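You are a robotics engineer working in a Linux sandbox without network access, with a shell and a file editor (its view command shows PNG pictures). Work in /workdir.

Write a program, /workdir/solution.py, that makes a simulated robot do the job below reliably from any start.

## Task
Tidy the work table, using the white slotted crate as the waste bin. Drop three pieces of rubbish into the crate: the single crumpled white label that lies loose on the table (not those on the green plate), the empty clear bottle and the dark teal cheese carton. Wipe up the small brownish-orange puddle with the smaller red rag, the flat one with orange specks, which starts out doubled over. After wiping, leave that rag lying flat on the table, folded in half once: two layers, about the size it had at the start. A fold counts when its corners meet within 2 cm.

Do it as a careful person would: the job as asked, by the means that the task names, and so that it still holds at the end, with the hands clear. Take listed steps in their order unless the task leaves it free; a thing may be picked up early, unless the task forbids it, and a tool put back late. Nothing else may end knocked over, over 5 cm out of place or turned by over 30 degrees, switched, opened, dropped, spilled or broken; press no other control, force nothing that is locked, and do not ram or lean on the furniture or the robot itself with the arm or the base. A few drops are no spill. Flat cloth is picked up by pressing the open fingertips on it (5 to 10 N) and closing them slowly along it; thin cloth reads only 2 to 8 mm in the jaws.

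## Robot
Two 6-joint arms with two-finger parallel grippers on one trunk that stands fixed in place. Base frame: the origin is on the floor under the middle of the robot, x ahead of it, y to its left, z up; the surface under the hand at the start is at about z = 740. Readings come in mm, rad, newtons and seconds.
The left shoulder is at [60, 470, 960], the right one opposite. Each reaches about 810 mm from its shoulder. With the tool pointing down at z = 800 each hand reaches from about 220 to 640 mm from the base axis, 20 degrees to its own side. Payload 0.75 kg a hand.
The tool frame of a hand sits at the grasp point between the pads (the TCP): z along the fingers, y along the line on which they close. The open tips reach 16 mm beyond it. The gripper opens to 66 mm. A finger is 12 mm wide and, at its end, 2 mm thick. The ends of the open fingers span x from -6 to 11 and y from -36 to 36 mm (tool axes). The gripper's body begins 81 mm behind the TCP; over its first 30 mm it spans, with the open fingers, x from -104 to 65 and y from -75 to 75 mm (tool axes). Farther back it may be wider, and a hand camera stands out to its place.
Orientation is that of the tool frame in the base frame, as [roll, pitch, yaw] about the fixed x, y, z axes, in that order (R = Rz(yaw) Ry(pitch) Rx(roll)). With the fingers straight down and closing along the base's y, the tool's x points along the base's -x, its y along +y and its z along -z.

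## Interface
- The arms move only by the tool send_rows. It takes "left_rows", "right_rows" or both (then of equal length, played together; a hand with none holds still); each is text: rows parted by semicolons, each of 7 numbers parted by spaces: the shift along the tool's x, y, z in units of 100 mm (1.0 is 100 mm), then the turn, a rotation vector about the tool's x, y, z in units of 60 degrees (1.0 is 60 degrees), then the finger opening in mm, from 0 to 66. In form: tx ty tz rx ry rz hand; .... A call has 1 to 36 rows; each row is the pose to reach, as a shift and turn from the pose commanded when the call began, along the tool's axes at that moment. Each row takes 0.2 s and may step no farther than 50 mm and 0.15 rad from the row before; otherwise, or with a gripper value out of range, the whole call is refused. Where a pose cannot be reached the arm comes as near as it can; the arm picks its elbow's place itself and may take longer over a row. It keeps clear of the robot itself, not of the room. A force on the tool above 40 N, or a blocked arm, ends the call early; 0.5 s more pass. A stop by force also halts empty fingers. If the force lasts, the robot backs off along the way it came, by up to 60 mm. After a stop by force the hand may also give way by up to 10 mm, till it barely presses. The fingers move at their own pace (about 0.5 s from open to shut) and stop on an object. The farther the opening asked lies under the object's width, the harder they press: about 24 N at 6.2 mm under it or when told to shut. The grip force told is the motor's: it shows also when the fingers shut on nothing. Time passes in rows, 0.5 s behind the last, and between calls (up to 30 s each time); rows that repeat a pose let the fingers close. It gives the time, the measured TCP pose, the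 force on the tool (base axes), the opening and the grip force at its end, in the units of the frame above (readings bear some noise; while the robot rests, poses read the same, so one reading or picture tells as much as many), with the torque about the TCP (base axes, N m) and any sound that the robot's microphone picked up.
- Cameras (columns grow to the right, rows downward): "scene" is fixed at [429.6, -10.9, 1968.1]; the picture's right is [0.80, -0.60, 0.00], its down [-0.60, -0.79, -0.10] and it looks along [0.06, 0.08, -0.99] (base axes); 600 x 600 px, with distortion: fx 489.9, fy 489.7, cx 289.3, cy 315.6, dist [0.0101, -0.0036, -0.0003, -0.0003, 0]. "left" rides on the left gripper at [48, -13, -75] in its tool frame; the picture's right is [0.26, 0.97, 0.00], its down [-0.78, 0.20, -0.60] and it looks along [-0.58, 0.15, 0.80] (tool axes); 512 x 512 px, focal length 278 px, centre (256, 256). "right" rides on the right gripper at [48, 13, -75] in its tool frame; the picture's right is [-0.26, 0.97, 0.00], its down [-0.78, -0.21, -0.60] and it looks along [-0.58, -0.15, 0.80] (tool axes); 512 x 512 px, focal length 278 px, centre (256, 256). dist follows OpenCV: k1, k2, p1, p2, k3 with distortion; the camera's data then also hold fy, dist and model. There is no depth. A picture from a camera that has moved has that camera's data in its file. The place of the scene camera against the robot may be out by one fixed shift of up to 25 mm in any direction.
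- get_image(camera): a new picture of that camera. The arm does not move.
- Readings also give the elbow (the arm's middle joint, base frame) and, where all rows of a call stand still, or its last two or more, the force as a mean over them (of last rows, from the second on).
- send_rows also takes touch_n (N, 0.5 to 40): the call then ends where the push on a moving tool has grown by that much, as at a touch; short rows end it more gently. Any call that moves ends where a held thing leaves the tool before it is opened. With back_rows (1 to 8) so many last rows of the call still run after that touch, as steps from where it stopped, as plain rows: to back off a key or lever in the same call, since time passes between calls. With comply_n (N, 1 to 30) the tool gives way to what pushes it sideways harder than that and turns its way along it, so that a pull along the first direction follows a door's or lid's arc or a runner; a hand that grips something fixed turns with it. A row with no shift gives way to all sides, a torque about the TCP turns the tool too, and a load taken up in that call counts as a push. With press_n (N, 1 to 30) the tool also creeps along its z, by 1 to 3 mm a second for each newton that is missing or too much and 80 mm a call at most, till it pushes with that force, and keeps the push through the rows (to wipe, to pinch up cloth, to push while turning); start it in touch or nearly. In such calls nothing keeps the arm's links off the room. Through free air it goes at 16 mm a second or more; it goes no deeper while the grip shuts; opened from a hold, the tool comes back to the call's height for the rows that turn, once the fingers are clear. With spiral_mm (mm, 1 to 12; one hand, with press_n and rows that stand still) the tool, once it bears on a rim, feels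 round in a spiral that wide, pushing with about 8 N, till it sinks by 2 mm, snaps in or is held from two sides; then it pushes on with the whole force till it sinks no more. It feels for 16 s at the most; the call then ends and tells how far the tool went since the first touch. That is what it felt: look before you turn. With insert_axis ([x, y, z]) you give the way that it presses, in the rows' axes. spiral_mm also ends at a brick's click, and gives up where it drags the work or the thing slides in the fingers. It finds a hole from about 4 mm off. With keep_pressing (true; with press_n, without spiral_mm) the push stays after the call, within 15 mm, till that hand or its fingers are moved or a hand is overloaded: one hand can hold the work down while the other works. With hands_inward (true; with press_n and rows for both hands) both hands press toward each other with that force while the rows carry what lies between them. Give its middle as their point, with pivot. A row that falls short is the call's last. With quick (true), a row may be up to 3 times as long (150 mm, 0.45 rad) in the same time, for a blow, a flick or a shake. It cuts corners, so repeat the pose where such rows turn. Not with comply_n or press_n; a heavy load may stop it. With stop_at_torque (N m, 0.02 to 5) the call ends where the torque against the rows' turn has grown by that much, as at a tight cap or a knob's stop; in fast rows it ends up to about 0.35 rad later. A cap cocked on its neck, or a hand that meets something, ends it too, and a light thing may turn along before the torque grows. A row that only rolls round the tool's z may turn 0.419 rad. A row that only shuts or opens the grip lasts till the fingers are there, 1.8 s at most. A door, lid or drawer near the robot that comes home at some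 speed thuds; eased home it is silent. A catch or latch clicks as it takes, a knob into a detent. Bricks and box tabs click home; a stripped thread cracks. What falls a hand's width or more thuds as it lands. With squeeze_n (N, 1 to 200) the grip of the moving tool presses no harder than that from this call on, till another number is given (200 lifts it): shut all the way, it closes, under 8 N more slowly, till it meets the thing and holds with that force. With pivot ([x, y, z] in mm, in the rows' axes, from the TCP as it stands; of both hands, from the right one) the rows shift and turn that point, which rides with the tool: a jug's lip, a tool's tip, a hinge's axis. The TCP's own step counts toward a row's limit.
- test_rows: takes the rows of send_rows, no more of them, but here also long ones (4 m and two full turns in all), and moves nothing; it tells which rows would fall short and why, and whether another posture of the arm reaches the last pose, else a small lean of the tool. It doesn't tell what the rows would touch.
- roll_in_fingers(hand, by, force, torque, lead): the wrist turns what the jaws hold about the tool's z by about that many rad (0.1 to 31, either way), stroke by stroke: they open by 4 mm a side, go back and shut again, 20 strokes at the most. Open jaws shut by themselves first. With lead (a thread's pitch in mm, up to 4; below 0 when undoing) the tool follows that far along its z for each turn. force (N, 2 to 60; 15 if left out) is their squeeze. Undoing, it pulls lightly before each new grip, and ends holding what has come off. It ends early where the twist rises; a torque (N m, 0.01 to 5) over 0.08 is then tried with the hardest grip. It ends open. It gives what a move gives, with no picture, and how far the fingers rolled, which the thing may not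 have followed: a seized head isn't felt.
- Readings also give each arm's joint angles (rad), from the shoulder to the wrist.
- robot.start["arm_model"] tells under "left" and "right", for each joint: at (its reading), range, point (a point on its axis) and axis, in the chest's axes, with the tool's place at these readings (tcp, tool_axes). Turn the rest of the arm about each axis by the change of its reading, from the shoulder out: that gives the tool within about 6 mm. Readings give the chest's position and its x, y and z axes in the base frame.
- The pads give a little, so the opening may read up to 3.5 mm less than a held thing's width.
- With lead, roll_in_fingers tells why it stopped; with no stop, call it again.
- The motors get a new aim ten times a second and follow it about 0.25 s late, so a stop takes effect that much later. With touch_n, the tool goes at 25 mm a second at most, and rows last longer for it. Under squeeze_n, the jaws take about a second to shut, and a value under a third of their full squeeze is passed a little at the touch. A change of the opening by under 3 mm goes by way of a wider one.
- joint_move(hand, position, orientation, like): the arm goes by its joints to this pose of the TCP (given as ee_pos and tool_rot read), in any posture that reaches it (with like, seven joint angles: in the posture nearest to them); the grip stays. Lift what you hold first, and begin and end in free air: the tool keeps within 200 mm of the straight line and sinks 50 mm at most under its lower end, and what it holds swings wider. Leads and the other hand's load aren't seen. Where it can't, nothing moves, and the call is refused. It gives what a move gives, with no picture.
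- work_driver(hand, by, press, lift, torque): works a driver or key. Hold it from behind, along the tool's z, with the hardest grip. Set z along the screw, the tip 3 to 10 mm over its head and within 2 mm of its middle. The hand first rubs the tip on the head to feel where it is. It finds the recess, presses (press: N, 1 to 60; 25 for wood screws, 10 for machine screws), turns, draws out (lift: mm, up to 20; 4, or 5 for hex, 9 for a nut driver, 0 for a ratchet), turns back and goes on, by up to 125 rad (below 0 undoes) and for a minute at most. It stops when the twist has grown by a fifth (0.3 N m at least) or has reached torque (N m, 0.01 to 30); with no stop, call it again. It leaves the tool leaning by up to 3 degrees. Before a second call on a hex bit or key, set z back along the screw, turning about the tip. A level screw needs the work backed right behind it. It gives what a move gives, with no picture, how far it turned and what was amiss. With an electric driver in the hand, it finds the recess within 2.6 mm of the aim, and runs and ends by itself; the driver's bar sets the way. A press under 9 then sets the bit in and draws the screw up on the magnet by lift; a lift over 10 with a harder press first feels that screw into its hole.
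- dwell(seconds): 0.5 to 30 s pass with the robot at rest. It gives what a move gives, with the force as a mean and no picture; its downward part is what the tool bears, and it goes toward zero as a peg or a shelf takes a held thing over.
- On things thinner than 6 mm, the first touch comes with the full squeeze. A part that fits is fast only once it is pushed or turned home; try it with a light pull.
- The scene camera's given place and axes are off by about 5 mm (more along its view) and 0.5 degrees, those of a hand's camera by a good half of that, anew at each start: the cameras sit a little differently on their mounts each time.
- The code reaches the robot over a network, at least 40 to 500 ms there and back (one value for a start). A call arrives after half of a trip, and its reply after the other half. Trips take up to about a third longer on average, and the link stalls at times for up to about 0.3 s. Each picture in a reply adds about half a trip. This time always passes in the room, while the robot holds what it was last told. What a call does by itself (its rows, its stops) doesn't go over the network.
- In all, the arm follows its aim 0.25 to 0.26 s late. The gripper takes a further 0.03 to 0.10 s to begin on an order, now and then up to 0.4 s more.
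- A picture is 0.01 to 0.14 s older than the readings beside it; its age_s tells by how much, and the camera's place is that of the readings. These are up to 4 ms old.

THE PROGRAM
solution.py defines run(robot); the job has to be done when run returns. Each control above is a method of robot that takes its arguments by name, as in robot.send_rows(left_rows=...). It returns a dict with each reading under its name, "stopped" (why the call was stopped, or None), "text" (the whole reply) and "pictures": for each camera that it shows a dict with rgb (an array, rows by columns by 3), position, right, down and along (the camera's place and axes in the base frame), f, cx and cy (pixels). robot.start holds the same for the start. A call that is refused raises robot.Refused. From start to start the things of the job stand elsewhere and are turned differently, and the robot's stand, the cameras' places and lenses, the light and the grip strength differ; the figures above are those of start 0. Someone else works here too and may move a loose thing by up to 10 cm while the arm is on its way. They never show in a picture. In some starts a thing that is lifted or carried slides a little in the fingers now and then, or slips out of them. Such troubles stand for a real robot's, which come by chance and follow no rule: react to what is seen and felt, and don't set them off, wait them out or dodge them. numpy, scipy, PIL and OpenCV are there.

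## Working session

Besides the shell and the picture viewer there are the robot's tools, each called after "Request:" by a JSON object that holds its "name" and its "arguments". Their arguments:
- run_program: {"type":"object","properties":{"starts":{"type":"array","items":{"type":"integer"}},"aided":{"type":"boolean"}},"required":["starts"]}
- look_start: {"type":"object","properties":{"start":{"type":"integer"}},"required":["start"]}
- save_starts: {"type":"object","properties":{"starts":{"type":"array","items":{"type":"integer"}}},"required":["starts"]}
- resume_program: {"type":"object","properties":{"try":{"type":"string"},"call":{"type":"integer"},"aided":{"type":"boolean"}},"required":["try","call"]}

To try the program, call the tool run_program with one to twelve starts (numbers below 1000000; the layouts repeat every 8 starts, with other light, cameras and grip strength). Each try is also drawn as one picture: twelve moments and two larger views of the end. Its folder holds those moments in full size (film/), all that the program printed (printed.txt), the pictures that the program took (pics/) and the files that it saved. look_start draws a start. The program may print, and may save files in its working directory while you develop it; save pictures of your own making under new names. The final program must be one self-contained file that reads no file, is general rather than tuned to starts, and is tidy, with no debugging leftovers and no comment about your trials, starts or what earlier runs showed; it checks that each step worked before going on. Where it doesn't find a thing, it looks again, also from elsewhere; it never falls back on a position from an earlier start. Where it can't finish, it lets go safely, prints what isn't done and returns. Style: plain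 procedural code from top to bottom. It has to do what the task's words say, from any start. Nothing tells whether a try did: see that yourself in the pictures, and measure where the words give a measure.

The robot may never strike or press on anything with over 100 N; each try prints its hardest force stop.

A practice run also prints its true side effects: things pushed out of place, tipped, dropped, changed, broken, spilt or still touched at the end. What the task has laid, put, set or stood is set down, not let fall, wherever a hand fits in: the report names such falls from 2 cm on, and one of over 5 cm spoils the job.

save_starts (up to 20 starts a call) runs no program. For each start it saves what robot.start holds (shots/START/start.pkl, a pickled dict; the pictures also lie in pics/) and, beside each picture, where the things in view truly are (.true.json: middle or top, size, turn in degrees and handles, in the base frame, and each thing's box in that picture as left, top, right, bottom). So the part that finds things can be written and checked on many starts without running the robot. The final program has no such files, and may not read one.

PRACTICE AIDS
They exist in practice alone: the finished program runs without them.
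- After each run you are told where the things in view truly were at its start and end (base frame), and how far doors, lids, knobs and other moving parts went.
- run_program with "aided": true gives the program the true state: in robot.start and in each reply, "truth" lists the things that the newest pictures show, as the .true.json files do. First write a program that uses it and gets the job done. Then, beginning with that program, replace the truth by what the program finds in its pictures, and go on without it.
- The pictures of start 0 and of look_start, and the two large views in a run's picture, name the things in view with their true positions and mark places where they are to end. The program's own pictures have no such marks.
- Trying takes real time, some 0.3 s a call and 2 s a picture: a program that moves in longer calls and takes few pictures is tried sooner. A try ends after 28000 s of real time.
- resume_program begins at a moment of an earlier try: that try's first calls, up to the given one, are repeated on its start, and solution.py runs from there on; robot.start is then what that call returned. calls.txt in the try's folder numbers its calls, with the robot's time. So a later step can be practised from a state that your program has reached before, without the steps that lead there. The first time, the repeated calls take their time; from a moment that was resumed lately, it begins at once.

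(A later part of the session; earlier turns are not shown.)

```bash
cd /workdir && cat p_job.py
```

```text
# ---------------------------------------------------------------- searching

def travel(hand, goal, grip=None):
    """Go to a pose through free air."""
    if goal is None:
        raise Trouble('the place is out of reach')
    if not any(swing(hand, goal, grip) for _ in range(3)):
        raise Trouble(f'the {hand} arm is held up')


def rest_pose(hand):
    side = 1 if hand == 'left' else -1
    return pose_at([310, 540 * side], 1020, 15 * side)


def park(hand):
    travel(hand, rest_pose(hand))


def watch(hand, xy, z, height, angle=None, grip=OPEN):
    """Look at a place from above, with a line of heading `angle` across the picture."""
    yaw = outward(hand, xy) if angle is None else across_picture(hand, xy, angle)
    pose = watch_pose(hand, xy, z, height, yaw)
    if pose is None:
        pose = watch_pose(hand, xy, z, height, outward(hand, xy))
    travel(hand, pose, grip)
    return look(hand)


def wide_views(hand):
    """The scene camera's view with the arm out of the way, then the hand's views from across the table."""
    park(hand)
    yield look('scene')
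    side = 1 if hand == 'left' else -1
    for x, y in ((300, 240), (300, -20), (420, -20), (420, 240), (540, 240), (520, 20), (220, 150), (380, 480)):
        yield watch(hand, np.array([x, y * side]), TABLE, 385, 90)


def off_crate(things):
    crate = KNOWN.get('crate')
    return [thing for thing in things
            if not crate or beyond(thing['middle'], crate['middle'], crate['angle'], CRATE) > 0]


def seek(hand, finder, hint=None):
    """Find a thing on the table and look at it from straight above; None if it is nowhere."""
    tried = []
    for view in itertools.chain([None] if hint else [], wide_views(hand)):
        for guess in [hint] if view is None else off_crate(finder(view, WORK_MIDDLE, WORK_HALF)):
            if any(length(guess['middle'] - spot) < 20 for spot in tried):
                continue
            for within in (12, 20, 30):
                height = max(TABLE + 295 - guess['z'], 215)
                angle = guess['angle'] if guess['long'] > 65 else None
                if watch_pose(hand, guess['middle'], guess['z'], height, outward(hand, guess['middle'])) is None:
                    break
                close = watch(hand, guess['middle'], guess['z'], height, angle)
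                found = off_crate(finder(close, guess['middle'], 130 + guess['long'] / 2))
                if not found:
                    break
                if length(found[0]['middle'] - guess['middle']) < within:
                    return dict(found[0], view=close)
                guess = found[0]
            if view is not None:
                tried.append(guess['middle'])
    return None


def calibrate(hand, thing, finder, shade, border, slope=0):
    """Learn the camera's mount and the hand's tilt from two views of a flat thing."""
    for offset, camera_z in ((55, TABLE + 295), (45, TABLE + 330)):
        spots = [thing['middle'] + side * heading(thing['angle']) for side in (-offset, offset)]
        views = [watch(hand, spot, thing['z'], camera_z - thing['z'], thing['angle']) for spot in spots]
        find_fingertips(views[-1])
        if level(hand, views, thing, finder, shade, border, slope):
            return


def watch_crate(middle):
    """Look at the crate's floor, most of all at the near half. None if it is out of reach."""
    out = outward('left', middle)
    spot = middle - 70 * heading(out)
    return None if watch_pose('left', spot, CRATE_FLOOR, 360, out) is None else watch('left', spot, CRATE_FLOOR, 360)


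def locate_crate():
    """Find the crate's rim, then make sure of its middle from close by."""
    for view in wide_views('left'):
        crate = find_crate(view, CRATE_AREA_MIDDLE, CRATE_AREA_HALF)
        close = crate and watch_crate(crate['middle'])
        hub = find_hub(close, crate['middle']) if close else None
        if hub is not None:
            KNOWN['crate'] = dict(crate, middle=hub, view=close, in_scene=crate if view['camera'] == 'scene' else None)
            return
    raise Trouble('the crate was not found')


def darkened(before, after):
    """The places on the crate's floor, a square millimetre each, that are darker in the later view."""
    crate = KNOWN['crate']
    grid = plot(crate['middle'], np.divide(CRATE_INSIDE, 2) - 8, 1.0, crate['angle'])
    shades = np.log([from_above(view, grid, CRATE_FLOOR).mean(axis=-1) + 0.05 for view in (before, after)])
    shades[:, np.isnan(shades).any(axis=0)] = np.nan
    old, new = (np.nan_to_num(blur(shade, 2) - blur(shade, 25)) for shade in shades)
    limit = cv2.erode(old, disc(4)) - 0.08
    nudges = itertools.product(range(-16, 17, 4), repeat=2)
    return grid[min((new < np.roll(limit, shift, (0, 1)) for shift in nudges), key=np.sum)]


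def crate_has_gained(name):
    """Whether something new darkens the crate's floor since it was last looked at; for the label, where it was laid.

    A label that has hopped away from there is still noted as seen in the crate.
    """
    crate = KNOWN['crate']
    before, crate['view'] = crate['view'], watch_crate(crate['middle']) or crate['view']
    spots = darkened(before, crate['view'])
    expected = spots[np.linalg.norm(spots - KNOWN['binned'][-1][0], axis=1) < (75 if name == 'label' else np.inf)]
    gained = len(expected) > 110
    if gained or len(spots) > 180:
        KNOWN['seen in crate'][name] = np.median(expected if gained else spots, axis=0)
    return gained


def crate_has_moved():
    """Whether the scene camera shows the crate elsewhere than before; if so, follow it."""
    crate = KNOWN['crate']
    old = crate['in_scene']
    new = old and find_crate(look('scene'), old['middle'], 130)
    if not new or new['score'] < 0.6 * old['score']:
        return False
    shift = new['middle'] - old['middle']
    if length(shift) < 14 and abs(wrap(new['angle'] - old['angle'], 180)) < 5:
        return False
    crate.update(middle=crate['middle'] + shift, angle=new['angle'], in_scene=new)
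    KNOWN['binned'] = [(spot + shift, top) for spot, top in KNOWN['binned']]
    KNOWN['seen in crate'] = {name: spot + shift for name, spot in KNOWN['seen in crate'].items()}
    return True


# ---------------------------------------------------------------- room for the hand

def fence(middle, angle, sides, heights, margin):
    """Points round a rectangle at these heights: rows of x, y, z and the distance to keep."""
    corners = [middle + (a * sides[0] * heading(angle) + b * sides[1] * heading(angle + 90)) / 2
               for a, b in ((1, 1), (-1, 1), (-1, -1), (1, -1), (1, 1))]
    ring = np.concatenate([np.linspace(a, b, int(length(b - a) / 10) + 2) for a, b in zip(corners, corners[1:])])
    return np.concatenate([np.c_[ring, np.tile([z, margin], (len(ring), 1))] for z in heights])


def column(xy, top, margin):
    return np.array([[*xy, z, margin] for z in np.arange(top, TABLE, -15)])


def crate_walls(margin):
    crate = KNOWN['crate']
    rings = [(CRATE, CRATE_TOP)]
    rings += [(np.add(CRATE_INSIDE, 16 - depth / 9), CRATE_TOP - depth) for depth in range(0, 130, 15)]
    return np.concatenate([fence(crate['middle'], crate['angle'], sides, [z], margin) for sides, z in rings])


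def obstacles(but):
    """What the hand has to keep clear of while it takes one thing."""
    parts = [np.array([[STAND_EDGE, y, z, 15] for y in range(-600, 600, 20) for z in (770, 800, 833)])]
    if 'crate' in KNOWN:
        parts.append(crate_walls(20))
    carton, bottle = (KNOWN.get(name) if name != but else None for name in ('carton', 'bottle'))
    if carton:
        parts.append(fence(carton['middle'], carton['angle'], carton['sides'], np.arange(carton['z'], TABLE, -20), 7))
    if bottle and bottle['lying']:
        parts.append(fence(*lying_body(bottle), [TABLE + 20, TABLE + 45], 7))
    elif bottle:
        neck, body = column(bottle['middle'], BOTTLE_TOP - 17, 35), column(bottle['middle'], BOTTLE_TOP - 55, 43)
        parts.append(np.r_[neck, body])
    return parts


def lying_body(bottle):
    return bottle['middle'] + 70 * heading(bottle['angle']), bottle['angle'], (158, 50)


def clearance(pose, opening, points, load=None):
    """The room that the gripper, and what it holds, has beyond the distance to keep from the points."""
    half = opening / 2
    boxes = [((-8, -half - 5, -10), (11, half + 5, TIP)), ((-22, -half - 24, -45), (18, half + 24, -10)),
             ((-40, -half - 42, -75), (27, half + 42, -45)), ((-104, -75, -111), (65, 75, -75)),
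             ((-22, -24, -230), (20, 24, -111))]
    if load is not None:
        boxes.append((load.min(axis=0), load.max(axis=0)))
    low, high = np.array(boxes).transpose(1, 0, 2)[:, :, None]
    local = (points[:, :3] - pose[:3, 3]) @ pose[:3, :3]
    return (np.maximum(low - local, local - high).max(axis=2) - points[:, 3]).min()


def best_grip(hand, name, point, depth, choices):
    """Of the choices (yaw, opening, cost), the most upright grip that is in reach and has room."""
    others = [points[np.linalg.norm(points[:, :2] - point[:2], axis=1) < 260] for points in obstacles(name)]
    options = [(cost + abs(lean) + 4 * abs(roll), yaw, opening, lean, roll)
               for yaw, opening, cost in choices for lean in range(-40, 41, 4) for roll in (0, -6, 6, -12, 12)]
    best = (np.inf, None, None)
    for cost, yaw, opening, lean, roll in sorted(options):
        if cost >= best[0]:
            break
        pose = pose_at(point, point[2], yaw, lean * heading(yaw) + roll * heading(yaw + 90))
        pose[:3, 3] -= depth * pose[:3, 2]
        short = [0] + [max(0, -clearance(pose, opening, points)) for points in others if len(points)]
        cost += 4 * sum(short)
        if max(short) < 12 and cost < best[0] and all(can_reach(hand, shifted(pose, z=up), 10) for up in (0, 100)):
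            best = (cost, pose, opening)
    if best[1] is None:
        raise Trouble(f'there is no room to take the {name}')
    return best[1:]


def raised(hand, pose, angle):
    """The pose with the whole arm swung up about the shoulder."""
    shoulder = STATE[hand]['shoulder']
    turn = turning(np.r_[angle * heading(outward(hand, pose[:2, 3]) - 90), 0])
    return make_pose(shoulder + turn @ (pose[:3, 3] - shoulder), turn @ pose[:3, :3])


def lowest(pose, load):
    return pose[2, 3] + (load @ pose[2, :3]).min()


def below(pose, load):
    return (pose[:3, 3] + pose[:3, :3] @ load.mean(axis=0))[:2]


def apart(footprint, spot):
    return -cv2.pointPolygonTest(cv2.convexHull(np.float32(footprint)), spot.tolist(), True)


def from_label(footprint, yaw, lean, height):
    """How well a drop spares the label, which would spring out if it were hit; the label itself goes to one side.

    A leaning load tumbles along its lean, and a high one bounces.
    """
    if 'label' not in KNOWN['seen in crate']:
        return 0.25 * abs((footprint.mean(axis=0) - KNOWN['crate']['middle']) @ heading(yaw + 90))
    swept = np.r_[footprint + lean * heading(yaw), footprint - lean * heading(yaw)]
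    return 0.8 * min(apart(swept, KNOWN['seen in crate']['label']) - 0.2 * height, 110)


def pose_in_crate(hand, load, drops, least_lean):
    """A pose that holds the load low over the crate's floor, clear of the walls and of what lies there.

    Each of the drops is a height over the floor, the least room for it, and its cost.
    """
    crate = KNOWN['crate']
    points = np.concatenate([crate_walls(0)] + [column(spot, top - 30, 30) for spot, top in KNOWN['binned']])
    best = (-np.inf, None)
    for spot in plot(crate['middle'], np.divide(CRATE, 2) - 75, 16, crate['angle']).reshape(-1, 2):
        yaw = outward(hand, spot)
        tilted = [(lean, pose_at(spot, 0, yaw, lean * heading(yaw))) for lean in range(least_lean, 55, 3)]
        for (height, needed, cost), (spare, stretch) in itertools.product(drops, ((16, 0), (3, 10))):
            poses = ((lean, shifted(pose, z=CRATE_FLOOR + height - lowest(pose, load))) for lean, pose in tilted)
            lean, pose = next((option for option in poses if can_reach(hand, option[1], spare)), (0, None))
            if pose is None:
                continue
            near = points[np.linalg.norm(points[:, :2] - (pose[:2, 3] - 90 * pose[:2, 2]), axis=1) < 230]
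            footprint = (pose[:3, 3] + load @ pose[:3, :3].T)[:, :2]
            room = -beyond(footprint, crate['middle'], crate['angle'], CRATE_INSIDE).max() - 12
            if len(near):
                room = min(room, *(clearance(raised(hand, pose, up), 50, near, load) for up in (0, 3, 6, 10)))
            score = min(room, 30) + 2 * min(room, 8) - 0.35 * lean - cost - stretch
            score += 0.55 * sum(min(apart(footprint, other), 45) for other, _ in KNOWN['binned'])
            score += from_label(footprint, yaw, lean, height)
            if room > needed and score > best[0]:
                best = (score, pose)
    if best[1] is None:
        raise Trouble('the crate is out of reach')
    return best[1]


# ---------------------------------------------------------------- taking and binning

def holds(hand):
    return 0.15 < width(hand) < OPEN - 3


def clear_above(hand, pose, top, load=np.array([[0, 0, TIP]])):
    """The pose over this one that has the fingertips, or the load, above `top`; straight up where it can be."""
    while lowest(pose, load) < top:
        higher = shifted(pose, z=10)
        pose = higher if can_reach(hand, higher, 4) else raised(hand, pose, 1)
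    return pose


def go_above(hand, pose, height, grip):
    """Go to a place at least so high over the pose, passing above all that stands on the table."""
    travel(hand, clear_above(hand, pose, max(pose[2, 3] + height, SAFE) - TIP - 5), grip)


def go_clear(hand, load=np.array([[0, 0, TIP]])):
    """Lift the hand, and its load, above all that stands on the table."""
    rise(hand, 25, step=12)
    slide(hand, clear_above(hand, aim(hand), SAFE - TIP, load), step=25)


def shut(hand, force, shift=(0, 0)):
    """Close the fingertips slowly along what they press on. The hand moves by `shift` for each mm they close."""
    for _ in range(4):
        if nudge(hand, np.multiply(shift, width(hand)), grip=0, rows=8, hold=3, press_n=force):
            return
        STATE[hand]['grip'] = width(hand)


def box_points(pose, middle, angle, sides, top):
    """The corners of a thing that stands on the table, in the axes of the hand that grips it."""
    corners = fence(middle, angle, sides, [TABLE, top], 0)[:, :3]
    return (corners - pose[:3, 3]) @ pose[:3, :3]


def take_label(hand, label):
    """Press the fingertips on the label and pinch it up. Held down so, it cannot spring away as it buckles."""
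    choices = [(label['angle'] + turn, 26, 0.12 * abs(wrap(turn, 180))) for turn in range(0, 360, 10)]
    pose, opening = best_grip(hand, 'label', np.r_[label['middle'], TABLE], TIP, choices)
    bearing_part = 2.5 - 6 * np.clip(pose[2, 0] / 0.2, -1, 1)       # leaning fingertips touch with one corner
    pose = shifted(pose, -bearing_part * pose[:2, 0])
    pose[:3, :3] = leaning(KNOWN['label roll']) @ pose[:3, :3]
    go_above(hand, pose, 120, OPEN)
    shift = label_shift(label, look(hand)) if come_down(hand, pose, 55, 5) else None
    if shift is None:
        return None
    nudge(hand, grip=opening, z=30)
    if not come_down(hand, shifted(pose, shift + against_creep(hand, pose, 2.5)), 24, 2):
        return None
    press(hand, 5)
    if place(hand)[2] > pose[2, 3] + 14:
        return None
    shut(hand, 5)
    return np.array([[x, y, z] for x in (-12, 12) for y in (-10, 10) for z in (0, TIP)])


def label_stayed(hand, label, closing):
    """Whether the label still lies on the table. If one finger dragged it along, the other is set lower next time."""
    found = find_label(watch(hand, label['middle'], label['z'], 290, grip=0), label['middle'], 130)
    dragged = (found[0]['middle'] - label['middle']) @ closing if found else 0
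    if 4 < abs(dragged) < 25:
        KNOWN['label roll'] = np.clip(KNOWN['label roll'] - 2.5 * np.sign(dragged) * closing, -5, 5)
    return bool(found)


def take_bottle(hand, bottle):
    """Grip the bottle by its cap, or by its body where it lies with the cap close to the crate."""
    out, crate = outward(hand, bottle['middle']), KNOWN['crate']
    if bottle['lying']:
        spots = [bottle['middle'] + along * heading(bottle['angle']) for along in (2, 60, 110)]
        spot = max(spots, key=lambda spot: min(beyond(spot, crate['middle'], crate['angle'], CRATE), 80))
        point, hover = np.r_[spot, BOTTLE_AXIS], 72
        choices = [(yaw, OPEN, abs(wrap(yaw - out)) / 20) for yaw in (bottle['angle'], bottle['angle'] + 180)]
    else:
        point, hover = np.r_[bottle['middle'], BOTTLE_TOP - 12], 62
        choices = [(out + turn, OPEN, abs(turn) / 10) for turn in range(-90, 91, 30)]
    pose, _ = best_grip(hand, 'bottle', point, 0, choices)
    go_above(hand, pose, 110, OPEN)
    come_down(hand, pose, hover, 5)
    caps = (lying_caps if bottle['lying'] else upright_caps)(look(hand), bottle['middle'], 90)
    shifts = [cap['middle'] - bottle['middle'] for cap in caps if length(cap['middle'] - bottle['middle']) < 25]
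    if not shifts:
        return None
    shift = np.median(shifts, axis=0)
    pose = shifted(pose, shift)
    if not (come_down(hand, pose, hover - 30, 3) and lower(hand, pose)):
        return None
    nudge(hand, grip=0, rows=5, hold=3)
    gripped = shifted(measured(hand), -shift)
    if bottle['lying']:     # it may swing down in the fingers
        return np.r_[box_points(gripped, *lying_body(bottle), TABLE + 48), [[0, 0, 150]]]
    return box_points(gripped, bottle['middle'], out, (50, 50), BOTTLE_TOP)


def take_carton(hand, carton):
    """Grip the carton across its width, which only just fits between the fingers."""
    out, depth = outward(hand, carton['middle']), min(carton['z'] - TABLE - 9, 36)
    choices = [(yaw, OPEN, abs(wrap(yaw - out)) / 20) for yaw in (carton['angle'], carton['angle'] + 180)]
    pose, _ = best_grip(hand, 'carton', np.r_[carton['middle'], carton['z'] - depth], TIP, choices)
    go_above(hand, pose, 140, OPEN)
    come_down(hand, pose, depth + 32, 4)
    shift = drift(carton['view'], look(hand), carton['middle'], carton['z'], print_shade)
    if shift is None:
        return None
    pose = shifted(pose, shift + against_creep(hand, pose, 4.5))
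    for aside in (0, 3, -3):
        if come_down(hand, shifted(pose, aside * pose[:2, 1]), depth + 16, 1.5) and lower(hand, pose):
            nudge(hand, grip=0, rows=4, hold=3)
            return box_points(measured(hand), carton['middle'] + shift, carton['angle'], carton['sides'], carton['z'])
        rise(hand, 20, step=10)
    return None


def lower(hand, pose):
    """Go straight down to the pose's height. False if the fingers land on something."""
    for _ in range(3):
        miss = pose[2, 3] - place(hand)[2]
        if miss > -4:
            return True
        if not nudge(hand, z=miss, step=8) or aim(hand)[2, 3] < place(hand)[2] - 26:
            break
    return place(hand)[2] < pose[2, 3] + 7


def put_in_crate(hand, name, load):
    """Carry the load over the crate, lower it and let go. False if it is lost on the way.

    Crushed paper springs away when it falls, and may be too thin to feel: it is always laid on the floor.
    """
    paper = name == 'label'
    drops = (((0, -28, 0), (40, -10, 120), (160, 5, 200)) if paper else
             ((20, 20, 0), (60, 18, 4), (100, 15, 11), (165, 20, 26), (165, 8, 70)))
    for tries_left in (2, 1, 0):
        if not (paper or holds(hand)):
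            return False
        pose = pose_in_crate(hand, load, drops, 36 if paper else 0)
        path = [shifted(pose, z=16 if paper else 0)]
        while lowest(path[0], load) < SAFE - TIP:
            path.insert(0, raised(hand, path[0], 1.5))
        travel(hand, path[0])
        if tries_left and (crate_has_moved() or not (paper or holds(hand))):
            continue
        play(hand, path)
        if not tries_left or place(hand)[2] < path[-1][2, 3] + (22 if paper else 40):
            break
        KNOWN['binned'].append((below(pose, load), TABLE + 45))     # something is in the way there
        slide(hand, path[0], step=20)
    arrived = holds(hand)
    if paper:
        press(hand, 3)
    STATE[hand]['grip'] = min(width(hand), 56)
    nudge(hand, grip=30 if paper else OPEN, rows=8, hold=1)
    nudge(hand, grip=48 if paper else OPEN, rows=3)
    KNOWN['binned'].append((below(pose, load), BOTTLE_TOP + 6 if name == 'bottle' else TABLE + 45))
    for _ in range(3):
        back = [pose for pose in path[::-1] if pose[2, 3] > aim(hand)[2, 3]] or path[:1]
        if slide(hand, back[0], step=10) and play(hand, back):
            break
    return arrived


def bin_rubbish(name, finder, take):
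    """Take one piece of rubbish to the crate; if it is missed or lost, look for it again."""
    hand = 'left'
    if 'crate' not in KNOWN:
        locate_crate()
    for _ in range(6):
        thing = KNOWN[name] = seek(hand, finder, KNOWN.get(name))
        if thing is None and name in KNOWN['seen in crate']:
            return
        if thing is None:
            raise Trouble(f'the {name} is neither on the table nor to be seen in the crate')
        load = take(hand, thing)
        if load is None:
            go_clear(hand)
            continue
        go_clear(hand, load)
        if not holds(hand) and (name != 'label' or label_stayed(hand, thing, aim(hand)[:2, 1])):
            continue
        before = len(KNOWN['binned'])
        arrived = put_in_crate(hand, name, load)
        gained = crate_has_gained(name)
        if name == 'label' and not gained:      # it may cling to a finger
            del KNOWN['binned'][before:]
            nudge(hand, grip=0, rows=4)
            put_in_crate(hand, name, load)
            gained = crate_has_gained(name)
        if not gained:
            del KNOWN['binned'][before:]
        elif arrived or name == 'label':
            KNOWN[name] = None
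            return
    raise Trouble(f'the {name} could not be carried to the crate')


def survey():
    """Set up the left hand's camera, and find the crate and the things round the label."""
    park('right')
    carton = seek('left', find_carton)
    if carton:
        calibrate('left', carton, find_carton, print_shade, -6)
    locate_crate()
    find_fingertips(KNOWN['crate']['view'])
    KNOWN['carton'] = seek('left', find_carton, carton)
    KNOWN['bottle'] = seek('left', find_bottle)
```

```bash
cd /workdir && cat p_vision.py p_things.py
```

```text
# ---------------------------------------------------------------- cameras

def look(camera):
    """Take a picture. Its colours are scaled so that the table's white is 1."""
    picture = STATE['robot'].get_image(camera=camera)['pictures'][camera]
    colours = np.float32(picture['rgb'])
    view = {'camera': camera, 'position': np.array(picture['position']),
            'axes': np.array([picture['right'], picture['down'], picture['along']]),
            'lens': np.array([[picture['f'], 0, picture['cx'] - 0.5],
                              [0, picture.get('fy', picture['f']), picture['cy'] - 0.5], [0, 0, 1]]),
            'dist': np.array(picture.get('dist', np.zeros(5)), float), 'colours': colours}
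    if camera != 'scene':
        tool = camera_pose(picture) @ STATE[camera]['in_camera']
        view.update(tcp=tool[:3, 3], tool=tool[:3, :3])
    if camera not in STATE['white']:
        samples = from_above(view, plot([430, 0], 230, 5)) if camera == 'scene' else colours[::4, ::4]
        samples = samples[np.isfinite(samples[..., 0])]
        darkest = samples.min(axis=1)
        STATE['white'][camera] = np.median(samples[darkest >= np.percentile(darkest, 70)], axis=0)
    view['colours'] = colours / STATE['white'][camera]
    if camera != 'scene':
        if width(camera) > OPEN - 1:
            STATE[camera]['brightest'] = np.maximum(STATE[camera]['brightest'], view['colours'].max(axis=2))
        hide_fingers(view, width(camera))
    return view


def hide_fingers(view, opening):
    tool = STATE[view['camera']]['twist'] @ view['tool']
    sections = ((TIP, (-7, 10), (-1, 4)), (-48, (-30, 20), (-1, 44)), (-76, (-60, -5), (-1, 50)))
    for side in (1, -1):
        corners = [[x, side * (opening / 2 + y), z] for z, xs, ys in sections for x in xs for y in ys]
        outline = pixels(view, view['tcp'] + corners @ tool.T)
        hull = cv2.convexHull(np.int32(outline[np.isfinite(outline[:, 0])]))
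        cv2.fillConvexPoly(view['colours'], hull, (np.nan,) * 3)


def stance(view):
    """Place and axes of the camera, put right by what has been learnt of its arm."""
    if view['camera'] == 'scene':
        return view['position'], view['axes']
    arm = STATE[view['camera']]
    lever = view['position'] - view['tcp'] + view['tool'] @ arm['mount']
    return view['tcp'] + arm['twist'] @ lever, view['axes'] @ arm['twist'].T


def pixels(view, points):
    position, axes = stance(view)
    x, y, depth = np.moveaxis((points - position) @ axes.T, -1, 0)
    depth = np.where(depth > 10, depth, np.nan)
    x, y = x / depth, y / depth
    square = x * x + y * y
    scale = 1 + square * (view['dist'][0] + square * view['dist'][1])
    return np.stack([x * scale, y * scale], axis=-1) * np.diag(view['lens'])[:2] + view['lens'][:2, 2]


def plot(middle, half, step, angle=0):
    """A grid of places round `middle`. Its columns run along the heading `angle`."""
    half = np.broadcast_to(half, 2)
    along, across = np.meshgrid(np.arange(-half[0], half[0], step), np.arange(-half[1], half[1], step))
    return middle + along[..., None] * heading(angle) + across[..., None] * heading(angle + 90)


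def search_grid(middle, half):
    """The spacing and the grid for a search: coarse for the whole table, fine for a part of it."""
    step = 1.5 if np.max(half) > 300 else 0.75
    return step, plot(middle, half, step)


def from_above(view, grid, z=TABLE):
    """The colours that the view has at the grid's places at height z; NaN outside the picture."""
    points = np.dstack([grid, np.broadcast_to(z, grid.shape[:2])])
    where = np.nan_to_num(pixels(view, points), nan=-9).clip(-9, 9999).astype(np.float32)
    return cv2.remap(view['colours'], where, None, cv2.INTER_LINEAR, borderValue=(np.nan,) * 3)


def blur(image, sigma):
    """Smooth the part of the image that was seen."""
    seen = np.isfinite(image)
    total, weight = (cv2.GaussianBlur(np.float32(part), (0, 0), sigma) for part in (np.nan_to_num(image), seen))
    return np.where(seen, total / (weight + 1e-6), np.nan).astype(np.float32)


def disc(radius):
    return cv2.getStructuringElement(cv2.MORPH_ELLIPSE, (2 * int(radius) + 1,) * 2)


def grown(mask, radius):
    """The mask grown by so many cells, or shrunk if the radius is negative."""
    return (cv2.dilate if radius > 0 else cv2.erode)(np.uint8(mask), disc(abs(radius))) > 0


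def patches(mask, grid):
    """The mask's connected parts with their holes filled, largest first."""
    cell = length(grid[0, 1] - grid[0, 0]) ** 2
    found = []
    for contour in cv2.findContours(np.uint8(mask), cv2.RETR_EXTERNAL, cv2.CHAIN_APPROX_NONE)[0]:
        if len(contour) > 8:
            inside = cv2.drawContours(np.zeros(mask.shape, np.uint8), [contour], 0, 1, -1) > 0
            outline = np.float32(grid[contour[:, 0, 1], contour[:, 0, 0]])
            middle, sides, angle = cv2.minAreaRect(outline)
            found.append({'mask': inside, 'outline': outline, 'area': inside.sum() * cell,
                          'middle': np.array(middle), 'centre': grid[inside].mean(axis=0),
                          'long': max(sides), 'short': min(sides),
                          'angle': angle if sides[0] > sides[1] else angle + 90})
    return sorted(found, key=lambda patch: -patch['area'])


def surround(patch, step, inner, outer):
    """The mask of the band between these two distances from a patch."""
    distance = step * cv2.distanceTransform(np.uint8(~patch['mask']), cv2.DIST_L2, 3)
    return (distance > inner) & (distance < outer)


def watch_pose(hand, xy, z, height, yaw):
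    """The pose that shows a place, clear of the fingers, from a camera that high above it."""
    out = heading(outward(hand, xy))
    for lean in range(0, 56, 2):
        axes = pose_at(xy, z, yaw, lean * out)[:3, :3]
        sight = axes @ [-0.135, 0, 1]
        pose = make_pose(np.r_[xy, z] + sight * height / sight[2] - axes @ [48, 0, -75], axes)
        if can_reach(hand, pose, 10):
            return pose
    return None


def across_picture(hand, xy, angle):
    """The outward yaw that lays a line of this heading across the hand camera's picture."""
    out = outward(hand, xy)
    return out + wrap(angle + (105 if hand == 'right' else 75) - out, 180)


def find_fingertips(view):
    """Learn how the camera sits on its mount from the open fingertips, which are dark in all its pictures."""
    arm = STATE[view['camera']]
    finger = grown(grown(blur(arm['brightest'], 0.8) < 0.55, -1), 1)
    rows, columns = np.nonzero(finger)
    dark = np.c_[columns, rows]
    tips = view['tcp'] + np.array([[6, -OPEN / 2, TIP], [6, OPEN / 2, TIP]]) @ (arm['twist'] @ view['tool']).T
    seen = []
    for expected, inward in zip(pixels(view, tips), (1, -1)):
        near = dark[np.linalg.norm(dark - expected, axis=1) < 36]
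        if not 150 < len(near) < 2600:
            return
        seen.append(near[np.argmax(near @ [0.7 * inward, -1])])

    def miss(mount):
        arm['mount'] = mount
        return np.r_[(pixels(view, tips) - seen).ravel(), 0.3 * mount]

    before = arm['mount']
    fit = least_squares(miss, np.zeros(3))
    arm['mount'] = fit.x if np.abs(fit.fun[:4]).max() < 4 and length(fit.x) < 13 else before


def level(hand, views, thing, finder, shade, border, slope):
    """Learn the hand's true tilt from two views of a flat thing: a tilt strains one against the other.

    The piece that is compared reaches `border` beyond the thing, whose top sinks by `slope` across it.
    """
    arm = STATE[hand]
    before, match = arm['twist'], 0
    offsets = plot(np.zeros(2), np.array([thing['long'], thing['short']]) / 2 + border + 16, 0.5, thing['angle'])
    z = thing['z'] + slope * offsets @ heading(thing['angle'] + 90)
    for _ in range(3):
        found = [finder(view, thing['middle'], thing['long'] / 2 + 80) for view in views]
        if not all(found):
            break
        first, second = (np.nan_to_num(shade(from_above(view, seen[0]['middle'] + offsets, z)))
                         for view, seen in zip(views, found))
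        first = first[32:-32, 32:-32]
        shift = cv2.minMaxLoc(cv2.matchTemplate(second, first, cv2.TM_CCOEFF_NORMED))[3]
        warp = np.float32([[1, 0, shift[0]], [0, 1, shift[1]]])
        try:
            match, warp = cv2.findTransformECC(first, second, warp, cv2.MOTION_AFFINE, (3, 80, 1e-6), None, 5)
        except cv2.error:
            match = 0
            break
        one, other = (stance(view)[0] for view in views)
        strain = complex(warp[0, 0] - warp[1, 1], warp[0, 1] + warp[1, 0]) * complex(*heading(2 * thing['angle']))
        tilt = np.degrees(1) * strain * ((one[2] + other[2]) / 2 - thing['z']) / complex(*(other - one)[:2])
        arm['twist'] = turning([tilt.imag, -tilt.real, 0]) @ arm['twist']
    if match < 0.85 or arm['twist'][2, 2] < np.cos(np.radians(9)):
        arm['twist'] = before
        return False
    arm['aim'] = make_pose(arm['aim'][:3, 3], arm['twist'] @ before.T @ arm['aim'][:3, :3])
    return True


# ---------------------------------------------------------------- rag and puddle

def redness(colours):
    return (colours[..., 0] - colours[..., 1:].max(axis=-1)) / (colours[..., 0] + 0.1)


def tan(colours):
    return (colours[..., 0] - colours[..., 2]) / (colours[..., 0] + 0.1)


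def find_rag(view, middle, half):
    """Flat red rags, smallest first: the outline, and the end and heading of the straight, folded edge."""
    _, grid = search_grid(middle, half)
    colours = from_above(view, grid, TABLE + 3)
    found = []
    for patch in patches(grown(grown(redness(colours) > 0.4, -2), 2), grid):
        if 7000 < patch['area'] < 24000 and 150 < patch['long'] < 260 and patch['short'] < 125:
            outline = patch['outline']
            sides = []
            for angle in (patch['angle'], patch['angle'] + 180):
                depth = outline @ heading(angle - 90)
                sides.append((outline[depth < depth.min() + 6], angle))
            edge, angle = max(sides, key=lambda side: len(side[0]))
            line = cv2.fitLine(edge, cv2.DIST_HUBER, 0, 0.01, 0.01).ravel()
            angle += wrap(bearing(line) - angle, 180)
            along, across = heading(angle), heading(angle - 90)
            origin = line[2:] + along * ((outline - line[2:]) @ along).min()
            found.append(dict(patch, angle=angle, along=along, across=across, origin=origin, z=TABLE + 3))
    return sorted(found, key=lambda rag: rag['area'])


def bare(colours):
    """Where the colours are those of the bare table, in light or in shade."""
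    return (np.ptp(colours, axis=-1) < 0.1) & (colours.min(axis=-1) > 0.55)


def find_puddle(view, middle, half):
    """Small brownish patches that have bare table round them, nearest first."""
    step, grid = search_grid(middle, half)
    colours = blur(from_above(view, grid), 1)
    wet = (tan(colours) > 0.09) & (redness(colours) > -0.02) & (redness(colours) < 0.25) & (colours[..., 1] > 0.35)
    found = []
    for patch in patches(grown(grown(grown(wet, 3 / step), -5 / step), 2 / step), grid):
        if 500 < patch['area'] < 4000 and patch['long'] < 90:
            if bare(colours)[surround(patch, step, 6, 14)].mean() > 0.6:
                found.append(dict(patch, z=TABLE))
    return sorted(found, key=lambda patch: length(patch['middle'] - middle))


def flap_edge(view, grid, shadowed=False):
    """The free edge of the rag's upper layer, a thin dark line along the grid: rows of x, y.

    Where the fingers cast their soft shadows, only what is darker than both of its sides counts.
    """
    colours = from_above(view, grid, TABLE + 3)
    cloth = grown(redness(colours) > 0.2, -2 if shadowed else -5)
    speck = grown(redness(blur(colours, 1)) < np.median(redness(colours)[cloth]) - 0.05, 2)
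    weight = np.float32(cloth & ~speck)
    light = weight * np.log(np.nan_to_num(colours[..., 0]) + 0.02)
    covers = [cv2.GaussianBlur(weight, (0, 0), 3, sigmaY=sigma) + 1e-3 for sigma in (6, 1.2)]
    wide, thin = (cv2.GaussianBlur(light, (0, 0), 3, sigmaY=sigma) / cover for sigma, cover in zip((6, 1.2), covers))
    if shadowed:
        sides = np.pad(np.where(covers[1] > 0.5, thin, np.nan), ((3, 3), (0, 0)), constant_values=np.nan)
        wide = (sides[6:] + sides[:-6]) / 2
    score = np.nan_to_num((wide - thin) * weight).clip(-0.01, 0.03)
    steps = np.zeros(score.shape, int)
    total = score[:, 0]
    for column in range(1, score.shape[1]):
        options = np.stack([np.r_[-9, total[:-1]] - 0.003, total, np.r_[total[1:], -9] - 0.003])
        steps[:, column], total = options.argmax(axis=0) - 1, options.max(axis=0) + score[:, column]
    row, edge = int(total.argmax()), []
    for column in range(score.shape[1] - 1, -1, -1):
        if cloth[row, column]:
            edge.append(grid[row, column])
        row += steps[row, column]
    return np.array(edge[::-1])


def drift(old, new, spot, z, shade):
    """How far what lies round a spot is in the new view from where the old one has it; None if unlike."""
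    around, near = (blur(shade(from_above(view, plot(spot, half, 0.5), z)), 1.5)
                    for view, half in ((old, 95), (new, 60)))
    seen = grown(np.isfinite(near), -3)
    if seen.sum() < 5000:
        return None
    cost = cv2.matchTemplate(np.nan_to_num(around), np.nan_to_num(near), cv2.TM_SQDIFF, mask=np.float32(seen))
    least, _, where, _ = cv2.minMaxLoc(cost / seen.sum())
    return 35 - 0.5 * np.array(where) if least < 0.3 * near[seen].var() else None


# ---------------------------------------------------------------- crate and rubbish

def beyond(points, middle, angle, sides):
    """How far the points lie outside a rectangle; negative inside."""
    offset = np.asarray(points)[..., :2] - middle
    return np.maximum(abs(offset @ heading(angle)) - sides[0] / 2, abs(offset @ heading(angle + 90)) - sides[1] / 2)


def find_crate(view, middle, half):
    """The crate, by its rim: a thin rectangle that is a little bluer than all round it."""
    grid = plot(middle, np.add(half, 280), 3.0)
    colours = blur(from_above(view, grid, CRATE_TOP), 1)
    blue = (colours[..., 2] - colours[..., :2].mean(axis=-1)) / (colours.mean(axis=-1) + 0.1)
    blue = np.where(colours.min(axis=-1) > 0.3, blue, -0.05).clip(-0.05, 0.1)
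    ridge = cv2.morphologyEx(np.float32(blue), cv2.MORPH_TOPHAT, disc(5)).clip(0, 0.025) / 0.025
    best = {'score': 0}
    for angle in np.arange(0, 180, 1.5):
        outside = beyond(plot(np.zeros(2), 300, 3.0), 0, angle, CRATE)
        rim, border = (outside > -14) & (outside < 0), (outside > 2) & (outside < 16)
        score = cv2.filter2D(ridge, -1, np.float32(rim / rim.sum() - border / border.sum()),
                             borderType=cv2.BORDER_CONSTANT)
        if score.max() > best['score']:
            best = {'score': score.max(), 'middle': grid.reshape(-1, 2)[score.argmax()], 'angle': angle}
    return best if best['score'] > 0.16 else None


def find_hub(view, middle):
    """The yellowish boss in the middle of the crate's floor."""
    grid = plot(middle, 90, 1.0)
    colours = blur(from_above(view, grid, CRATE_FLOOR), 1.5)
    if not np.isfinite(colours).any():
        return None
    for patch in patches(tan(colours) > np.nanmedian(tan(colours)) + 0.06, grid):
        if 13 < patch['short'] and patch['long'] < 32 and bare(colours)[surround(patch, 1.0, 6, 20)].mean() > 0.6:
            return patch['middle']
    return None


def print_shade(colours):
    return tan(colours).clip(-0.2, 0.6)


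def find_carton(view, middle, half):
    """Teal and orange boxes of the carton's size, on whichever face they lie; the best fit first."""
    step, grid = search_grid(middle, half)
    found = []
    for long, short, height in CARTON_FACES:
        colours = from_above(view, grid, TABLE + height)
        red, green, blue = np.moveaxis(colours, -1, 0)
        teal = (np.minimum(green, blue) - red > 0.1 * green + 0.015) & (abs(blue - green) < 0.3 * green) & (green < 0.6)
        orange = (tan(colours) > 0.35) & (green > 0.42 * red) & (red > green) & (red > 0.45)
        table, flat = bare(colours), height < 40
        boxes = patches(grown(grown(binary_fill_holes(grown(teal | orange, 4 / step)), -9 / step), 5 / step), grid)
        if flat and view['camera'] == 'scene':      # from afar the glossy teal turns grey, but the stripe shows
            boxes += patches(grown(grown(orange, -2), 2), grid)
        for patch in (patch for patch in boxes if 0.55 < patch['long'] / long < 1.25 and patch['short'] < 85):
            misfit = abs(patch['long'] / long - 1) + abs(patch['short'] / short - 1)
            alone = table[surround(patch, step, 8, 40)].mean()
            likely = misfit < 0.75 and teal[patch['mask']].mean() > 0.15 or view['camera'] == 'scene' and alone > 0.3
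            if flat and likely or misfit < 0.25 and alone > 0.55:
                found.append(dict(patch, z=TABLE + height, sides=(long, short), misfit=misfit + 0.1 * (not flat)))
    return sorted(found, key=lambda patch: patch['misfit'])


def black_patches(view, middle, half, z, radius):
    """Black things at height z that stand alone and are wider than twice the radius, in any light."""
    step, grid = search_grid(middle, half)
    colours = from_above(view, grid, z)
    for limit in (0.3, 0.42, 0.52):
        black = (colours.max(axis=-1) < limit) & (np.ptp(colours, axis=-1) < 0.09)
        for patch in patches(grown(grown(black, -radius / step), radius / step), grid):
            if patch['long'] < 75 and np.isfinite(colours[surround(patch, step, 0, 2)]).all():
                if black[surround(patch, step, 8, 30)].mean() < 0.1:
                    yield patch


def upright_caps(view, middle, half):
    """The caps of standing bottles. A slanting view adds a cap's side, on the near side of its top."""
    for patch in black_patches(view, middle, half, BOTTLE_TOP, 7):
        sight = np.r_[patch['middle'], BOTTLE_TOP] - stance(view)[0]
        away, beside = heading(bearing(sight)), heading(bearing(sight) + 90)
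        along, across = patch['outline'] @ away, patch['outline'] @ beside
        size = np.ptp(across)
        if 26 < size < 42 and -7 < np.ptp(along) - size < 7 + 22 * length(sight[:2]) / abs(sight[2]):
            top = (along.max() - size / 2) * away + (across.min() + size / 2) * beside
            yield dict(patch, middle=top, z=BOTTLE_TOP, lying=False)


def lying_caps(view, middle, half):
    """The caps of bottles that lie on the table, with the heading from the cap to the body."""
    for patch in black_patches(view, middle, half, BOTTLE_AXIS, 5):
        if 26 < patch['long'] < 42 and 13 < patch['short'] < 32:
            grid = plot(patch['middle'], 160, 1.5)
            shade = from_above(view, grid, BOTTLE_AXIS).mean(axis=-1)
            detail = np.nan_to_num(abs(blur(shade, 0.7) - blur(shade, 3))).clip(0, 0.03)
            angles = patch['angle'] + np.r_[60:121:3, 240:301:3]
            body = [detail[beyond(grid, patch['middle'] + 80 * heading(angle), angle, (120, 50)) < 0].mean()
                    for angle in angles]
            if max(body) > 0.008:
                yield dict(patch, angle=angles[np.argmax(body)], z=BOTTLE_AXIS, lying=True)


def find_bottle(view, middle, half):
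    """Bottles that have no coloured drink in them, by their black caps."""
    found = []
    for cap in (*upright_caps(view, middle, half), *lying_caps(view, middle, half)):
        if cap['lying']:
            grid = plot(cap['middle'] + 80 * heading(cap['angle']), (60, 20), 4, cap['angle'])
            body = from_above(view, grid, cap['z'])
        else:
            body = np.concatenate([from_above(view, plot(cap['middle'], 20, 3), TABLE + z) for z in (15, 50, 85, 110)])
        body = body[(body.max(axis=-1) > 0.45) | (np.ptp(body, axis=-1) > 0.12)]
        if len(body) > 30 and np.mean(np.ptp(body, axis=-1) > 0.17) < 0.3:
            found.append(cap)
    return found


def find_label(view, middle, half):
    """Scraps of printed paper that lie alone on the smooth table, whose white is a little pinker."""
    grid = plot(middle, half, 1.0)
    colours = blur(from_above(view, grid, TABLE + 3), 0.6)
    bright = colours.mean(axis=-1) + 0.05
    pale = grown((np.ptp(colours, axis=-1) < 0.13) & (blur(bright, 1) > 0.33), -3)
    if view['camera'] == 'scene' or not pale.any():
        return []
    shade = np.where(pale, np.log(bright), np.nan)
    detail = blur(abs(blur(shade, 0.7) - blur(shade, 2.5)), 2)
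    green = (colours[..., 1] - (colours[..., 0] + colours[..., 2]) / 2) / bright
    plate = grid[grown(green > 0.25, -3) & (colours[..., 1] > 0.35)]
    green = np.where(pale, blur(green, 1.5), np.median(green[pale]))
    green -= cv2.medianBlur(np.uint8(np.clip(128 + 2000 * green, 0, 255)), 91) / 2000 - 0.064
    found = []
    masks = pale & (green > 0.008) | (detail > 0.022), pale & (detail > 0.02)       # shadows are greenish too
    for patch in (patch for mask in masks for patch in patches(grown(grown(grown(mask, 2), -5), 3), grid)):
        inside = patch['mask']
        sized = 150 < patch['area'] < 2400 and patch['long'] < 60 and patch['short'] > 14
        if not (sized and pale[inside].mean() > 0.9):
            continue
        ring = detail[surround(patch, 1.0, 7, 22) & np.isfinite(bright)]
        busy, quiet = np.nanmean(detail[inside]), np.sum(ring < 0.009) / (len(ring) + 400)
        alone = quiet > 0.45 and np.isfinite(bright[surround(patch, 1.0, 0, 4)]).all()
        on_plate = np.sum(np.linalg.norm(plate - patch['middle'], axis=1) < 125) > 100
        by_bottle = KNOWN.get('bottle') and length(patch['middle'] - KNOWN['bottle']['middle']) < 50
        if busy > 0.008 and green[inside].mean() > 0.004 and alone and not (on_plate or by_bottle):
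            found.append(dict(patch, z=TABLE + 3, score=min(busy, 0.02) * quiet * np.sqrt(patch['area'])))
    return sorted(found, key=lambda patch: -patch['score'])


def label_shift(label, view):
    """How far the label's print is in a closer view from where it was seen; None if the place is bare."""
    old, new = (np.log(from_above(source, plot(label['middle'], 56, 0.5), label['z']).mean(axis=-1) + 0.05)
                for source in (label['view'], view))
    old, new = (np.nan_to_num(blur(shade, 2.5) - blur(shade, 7)).clip(-0.06, 0.06) for shade in (old, new))
    _, score, _, where = cv2.minMaxLoc(cv2.matchTemplate(new, old[64:-64, 64:-64], cv2.TM_CCOEFF_NORMED))
    if score > 0.6:
        return 0.5 * np.array(where) - 32
    return np.zeros(2) if new[90:-90, 90:-90].std() > 0.5 * old[90:-90, 90:-90].std() else None
```

View /workdir/v/a.png

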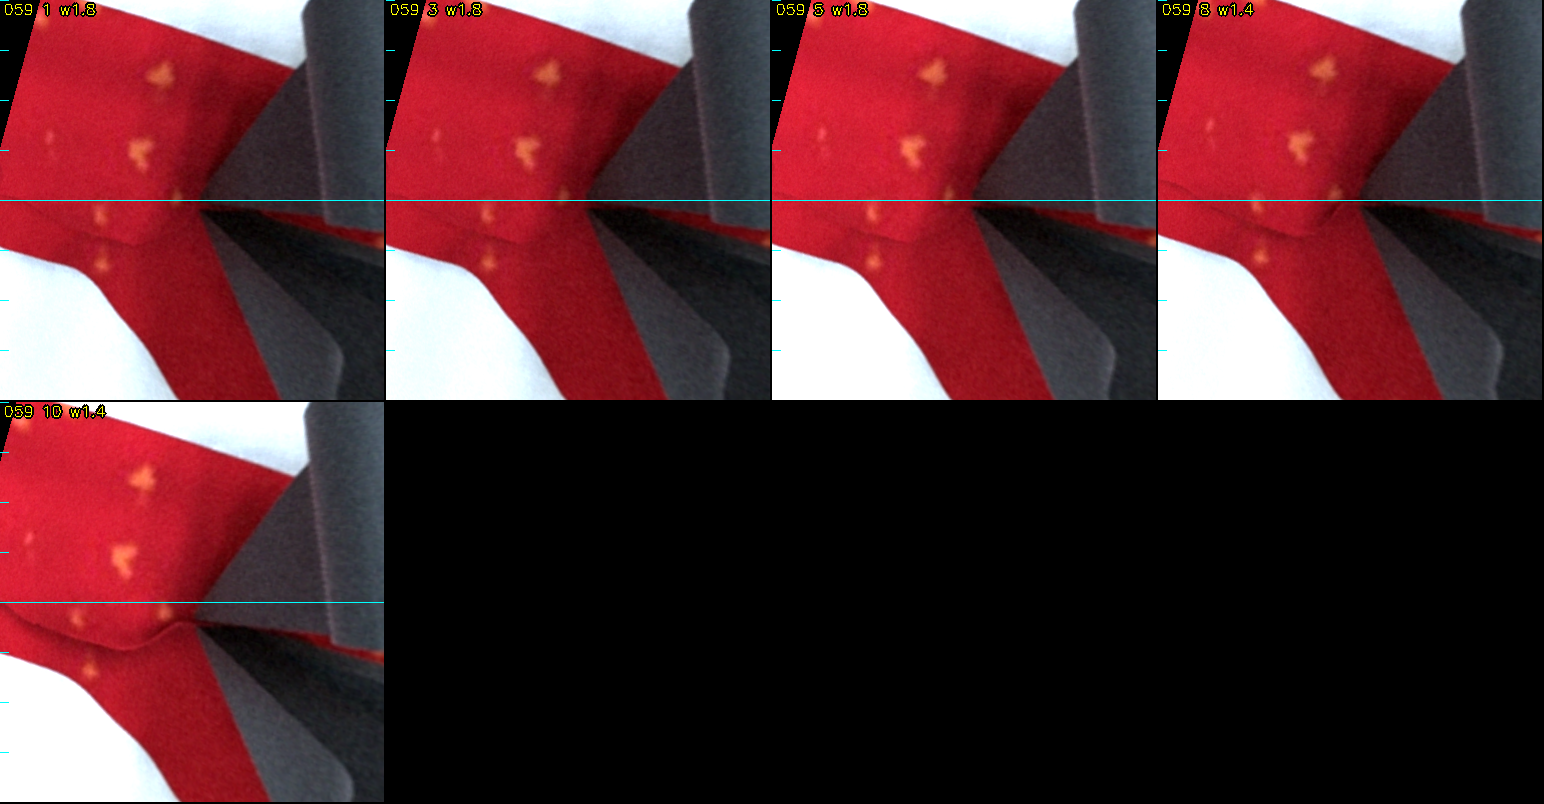

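```bash
cd /workdir && cat dbg.py | head -120; cat runs/056_start199/calls.txt | sed -n 40,75p | cut -c1-200
```

```text
import pickle, time as _t
np.set_printoptions(suppress=True,precision=1,linewidth=200)
LOG=[]; TR={}; NOTE=[]
class Spy:
    def __init__(s,r): s.r=r; s.start=r.start; s.Refused=r.Refused; s.note(r.start,'start',{})
    def note(s,r,n,k):
        TR.update({t['name']:t for t in r.get('truth',[])})
        LOG.append(dict(r,call=n,args=k,arms={h:{q:np.copy(STATE[h][q]) for q in('aim','twist','mount','lag')} for h in('left','right') if h in STATE and 'aim' in STATE[h]}))
        if r.get('stopped') or 'out of reach' in r.get('text',''): NOTE.append('  ! %d %s'%(len(LOG)-1,str(r.get('stopped') or 'out of reach')[:90]))
    def __getattr__(s,n):
        def f(**k):
            r=getattr(s.r,n)(**k); s.note(r,n,k); return r
        return f
def _brief(x):
    if isinstance(x,dict) and 'over' in x: return 'seen %s'%np.linalg.norm(x['over']-x['under'],axis=1).round()
    if isinstance(x,dict): return '{%s}'%' '.join('%s=%s'%(k,np.round(x[k],1)) for k in('middle','long','short','angle','z') if k in x)
    if isinstance(x,np.ndarray): return ('P%s z%s'%(x[:3,3].round(),(x[:3,2]*100).round()) if x.shape==(4,4) else str(x.round(1)) if x.size<5 else 'arr')
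    if isinstance(x,float): return '%.1f'%x
    if isinstance(x,tuple): return ' '.join(map(_brief,x))
    return getattr(x,'__name__',str(x))[:20]
def _true(n):
    t=TR.get(n); return '' if t is None else str(np.array(t['centre']).astype(int))
def _gaps():
    t=TR.get('small rag')
    if not t: return ''
    C=np.array(t['own_corners']); u=heading(bearing(C[3]-C[0])+11); F=np.array([u,[u[1],-u[0]]]).T
    return 'TRUE %s = %s top %d open %s'%(((C[[1,2]]-C[[0,3]])[:,:2]@F).ravel().round(),np.linalg.norm(C[[1,2]]-C[[0,3]],axis=1).round(),t['top_z'],t['lies_open'])
def _trace(name,extra=lambda a:''):
    f=globals()[name]
    def g(*a,**k):
        r=f(*a,**k); NOTE.append('%d t%.0f %s(%s) -> %s %s'%(len(LOG)-1,STATE['reply']['t'],name,' '.join(_brief(x) for x in a[:2] if not isinstance(x,(dict,np.ndarray))),_brief(r),extra(a))); return r
    g.__name__=name; globals()[name]=g
_N={'find_label':'crumpled label','find_bottle':'empty bottle','find_carton':'cheese carton','find_rag':'small rag','label':'crumpled label','bottle':'empty bottle','carton':'cheese carton'}
_trace('seek',lambda a:_true(_N.get(a[1].__name__)))
_trace('calibrate',lambda a:'%s %s'%(Rotation.from_matrix(STATE[a[0]]['twist']).as_rotvec(degrees=True),STATE[a[0]]['mount']))
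_trace('locate_crate',lambda a:_brief(KNOWN['crate'])+_true('slotted crate'))
for _n in('best_grip','label_shift','drift','pose_in_crate','crate_has_moved','crate_has_gained','level','land','still_wet','inset','label_stayed'): _trace(_n)
for _n in('take_label','take_bottle','take_carton','lower','shut'): _trace(_n,lambda a:'at %s w %s g %s'%(place(a[0]),width(a[0]),STATE['reply'][a[0]+'_grip_force']))
_trace('put_in_crate',lambda a:_true(_N[a[1]]))
for _n in('fold_marks','marks_now','pull_upper_layer'): _trace(_n,lambda a:_gaps())
_run=run
def run(robot):
    try: _run(Spy(robot))
    finally:
        pickle.dump(LOG,open('log.pkl','wb')); open('note.txt','w').write('\n'.join(NOTE)+'\n'); print(_gaps(),'calls',len(LOG),'cpu',int(_t.process_time()))
40 63.2 s send_rows
41 64.7 s send_rows
42 64.8 s get_image
43 66.0 s send_rows
44 67.4 s send_rows
45 68.5 s send_rows
46 69.9 s send_rows
47 72.2 s send_rows
48 74.5 s send_rows
49 76.7 s send_rows
50 76.8 s get_image
51 79.8 s send_rows
52 81.4 s send_rows
53 83.0 s send_rows
54 83.9 s send_rows
55 85.4 s send_rows
56 87.4 s send_rows
57 90.5 s send_rows
58 90.6 s get_image
59 96.0 s send_rows
60 97.7 s send_rows
61 99.1 s send_rows
62 99.3 s get_image
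63 100.5 s send_rows
64 101.9 s send_rows
65 104.2 s send_rows
66 106.4 s send_rows
67 108.7 s send_rows
68 108.8 s get_image
69 110.5 s send_rows
70 111.6 s send_rows
71 112.6 s send_rows
72 114.1 s send_rows
73 114.2 s get_image
74 115.4 s send_rows
75 116.8 s send_rows
```

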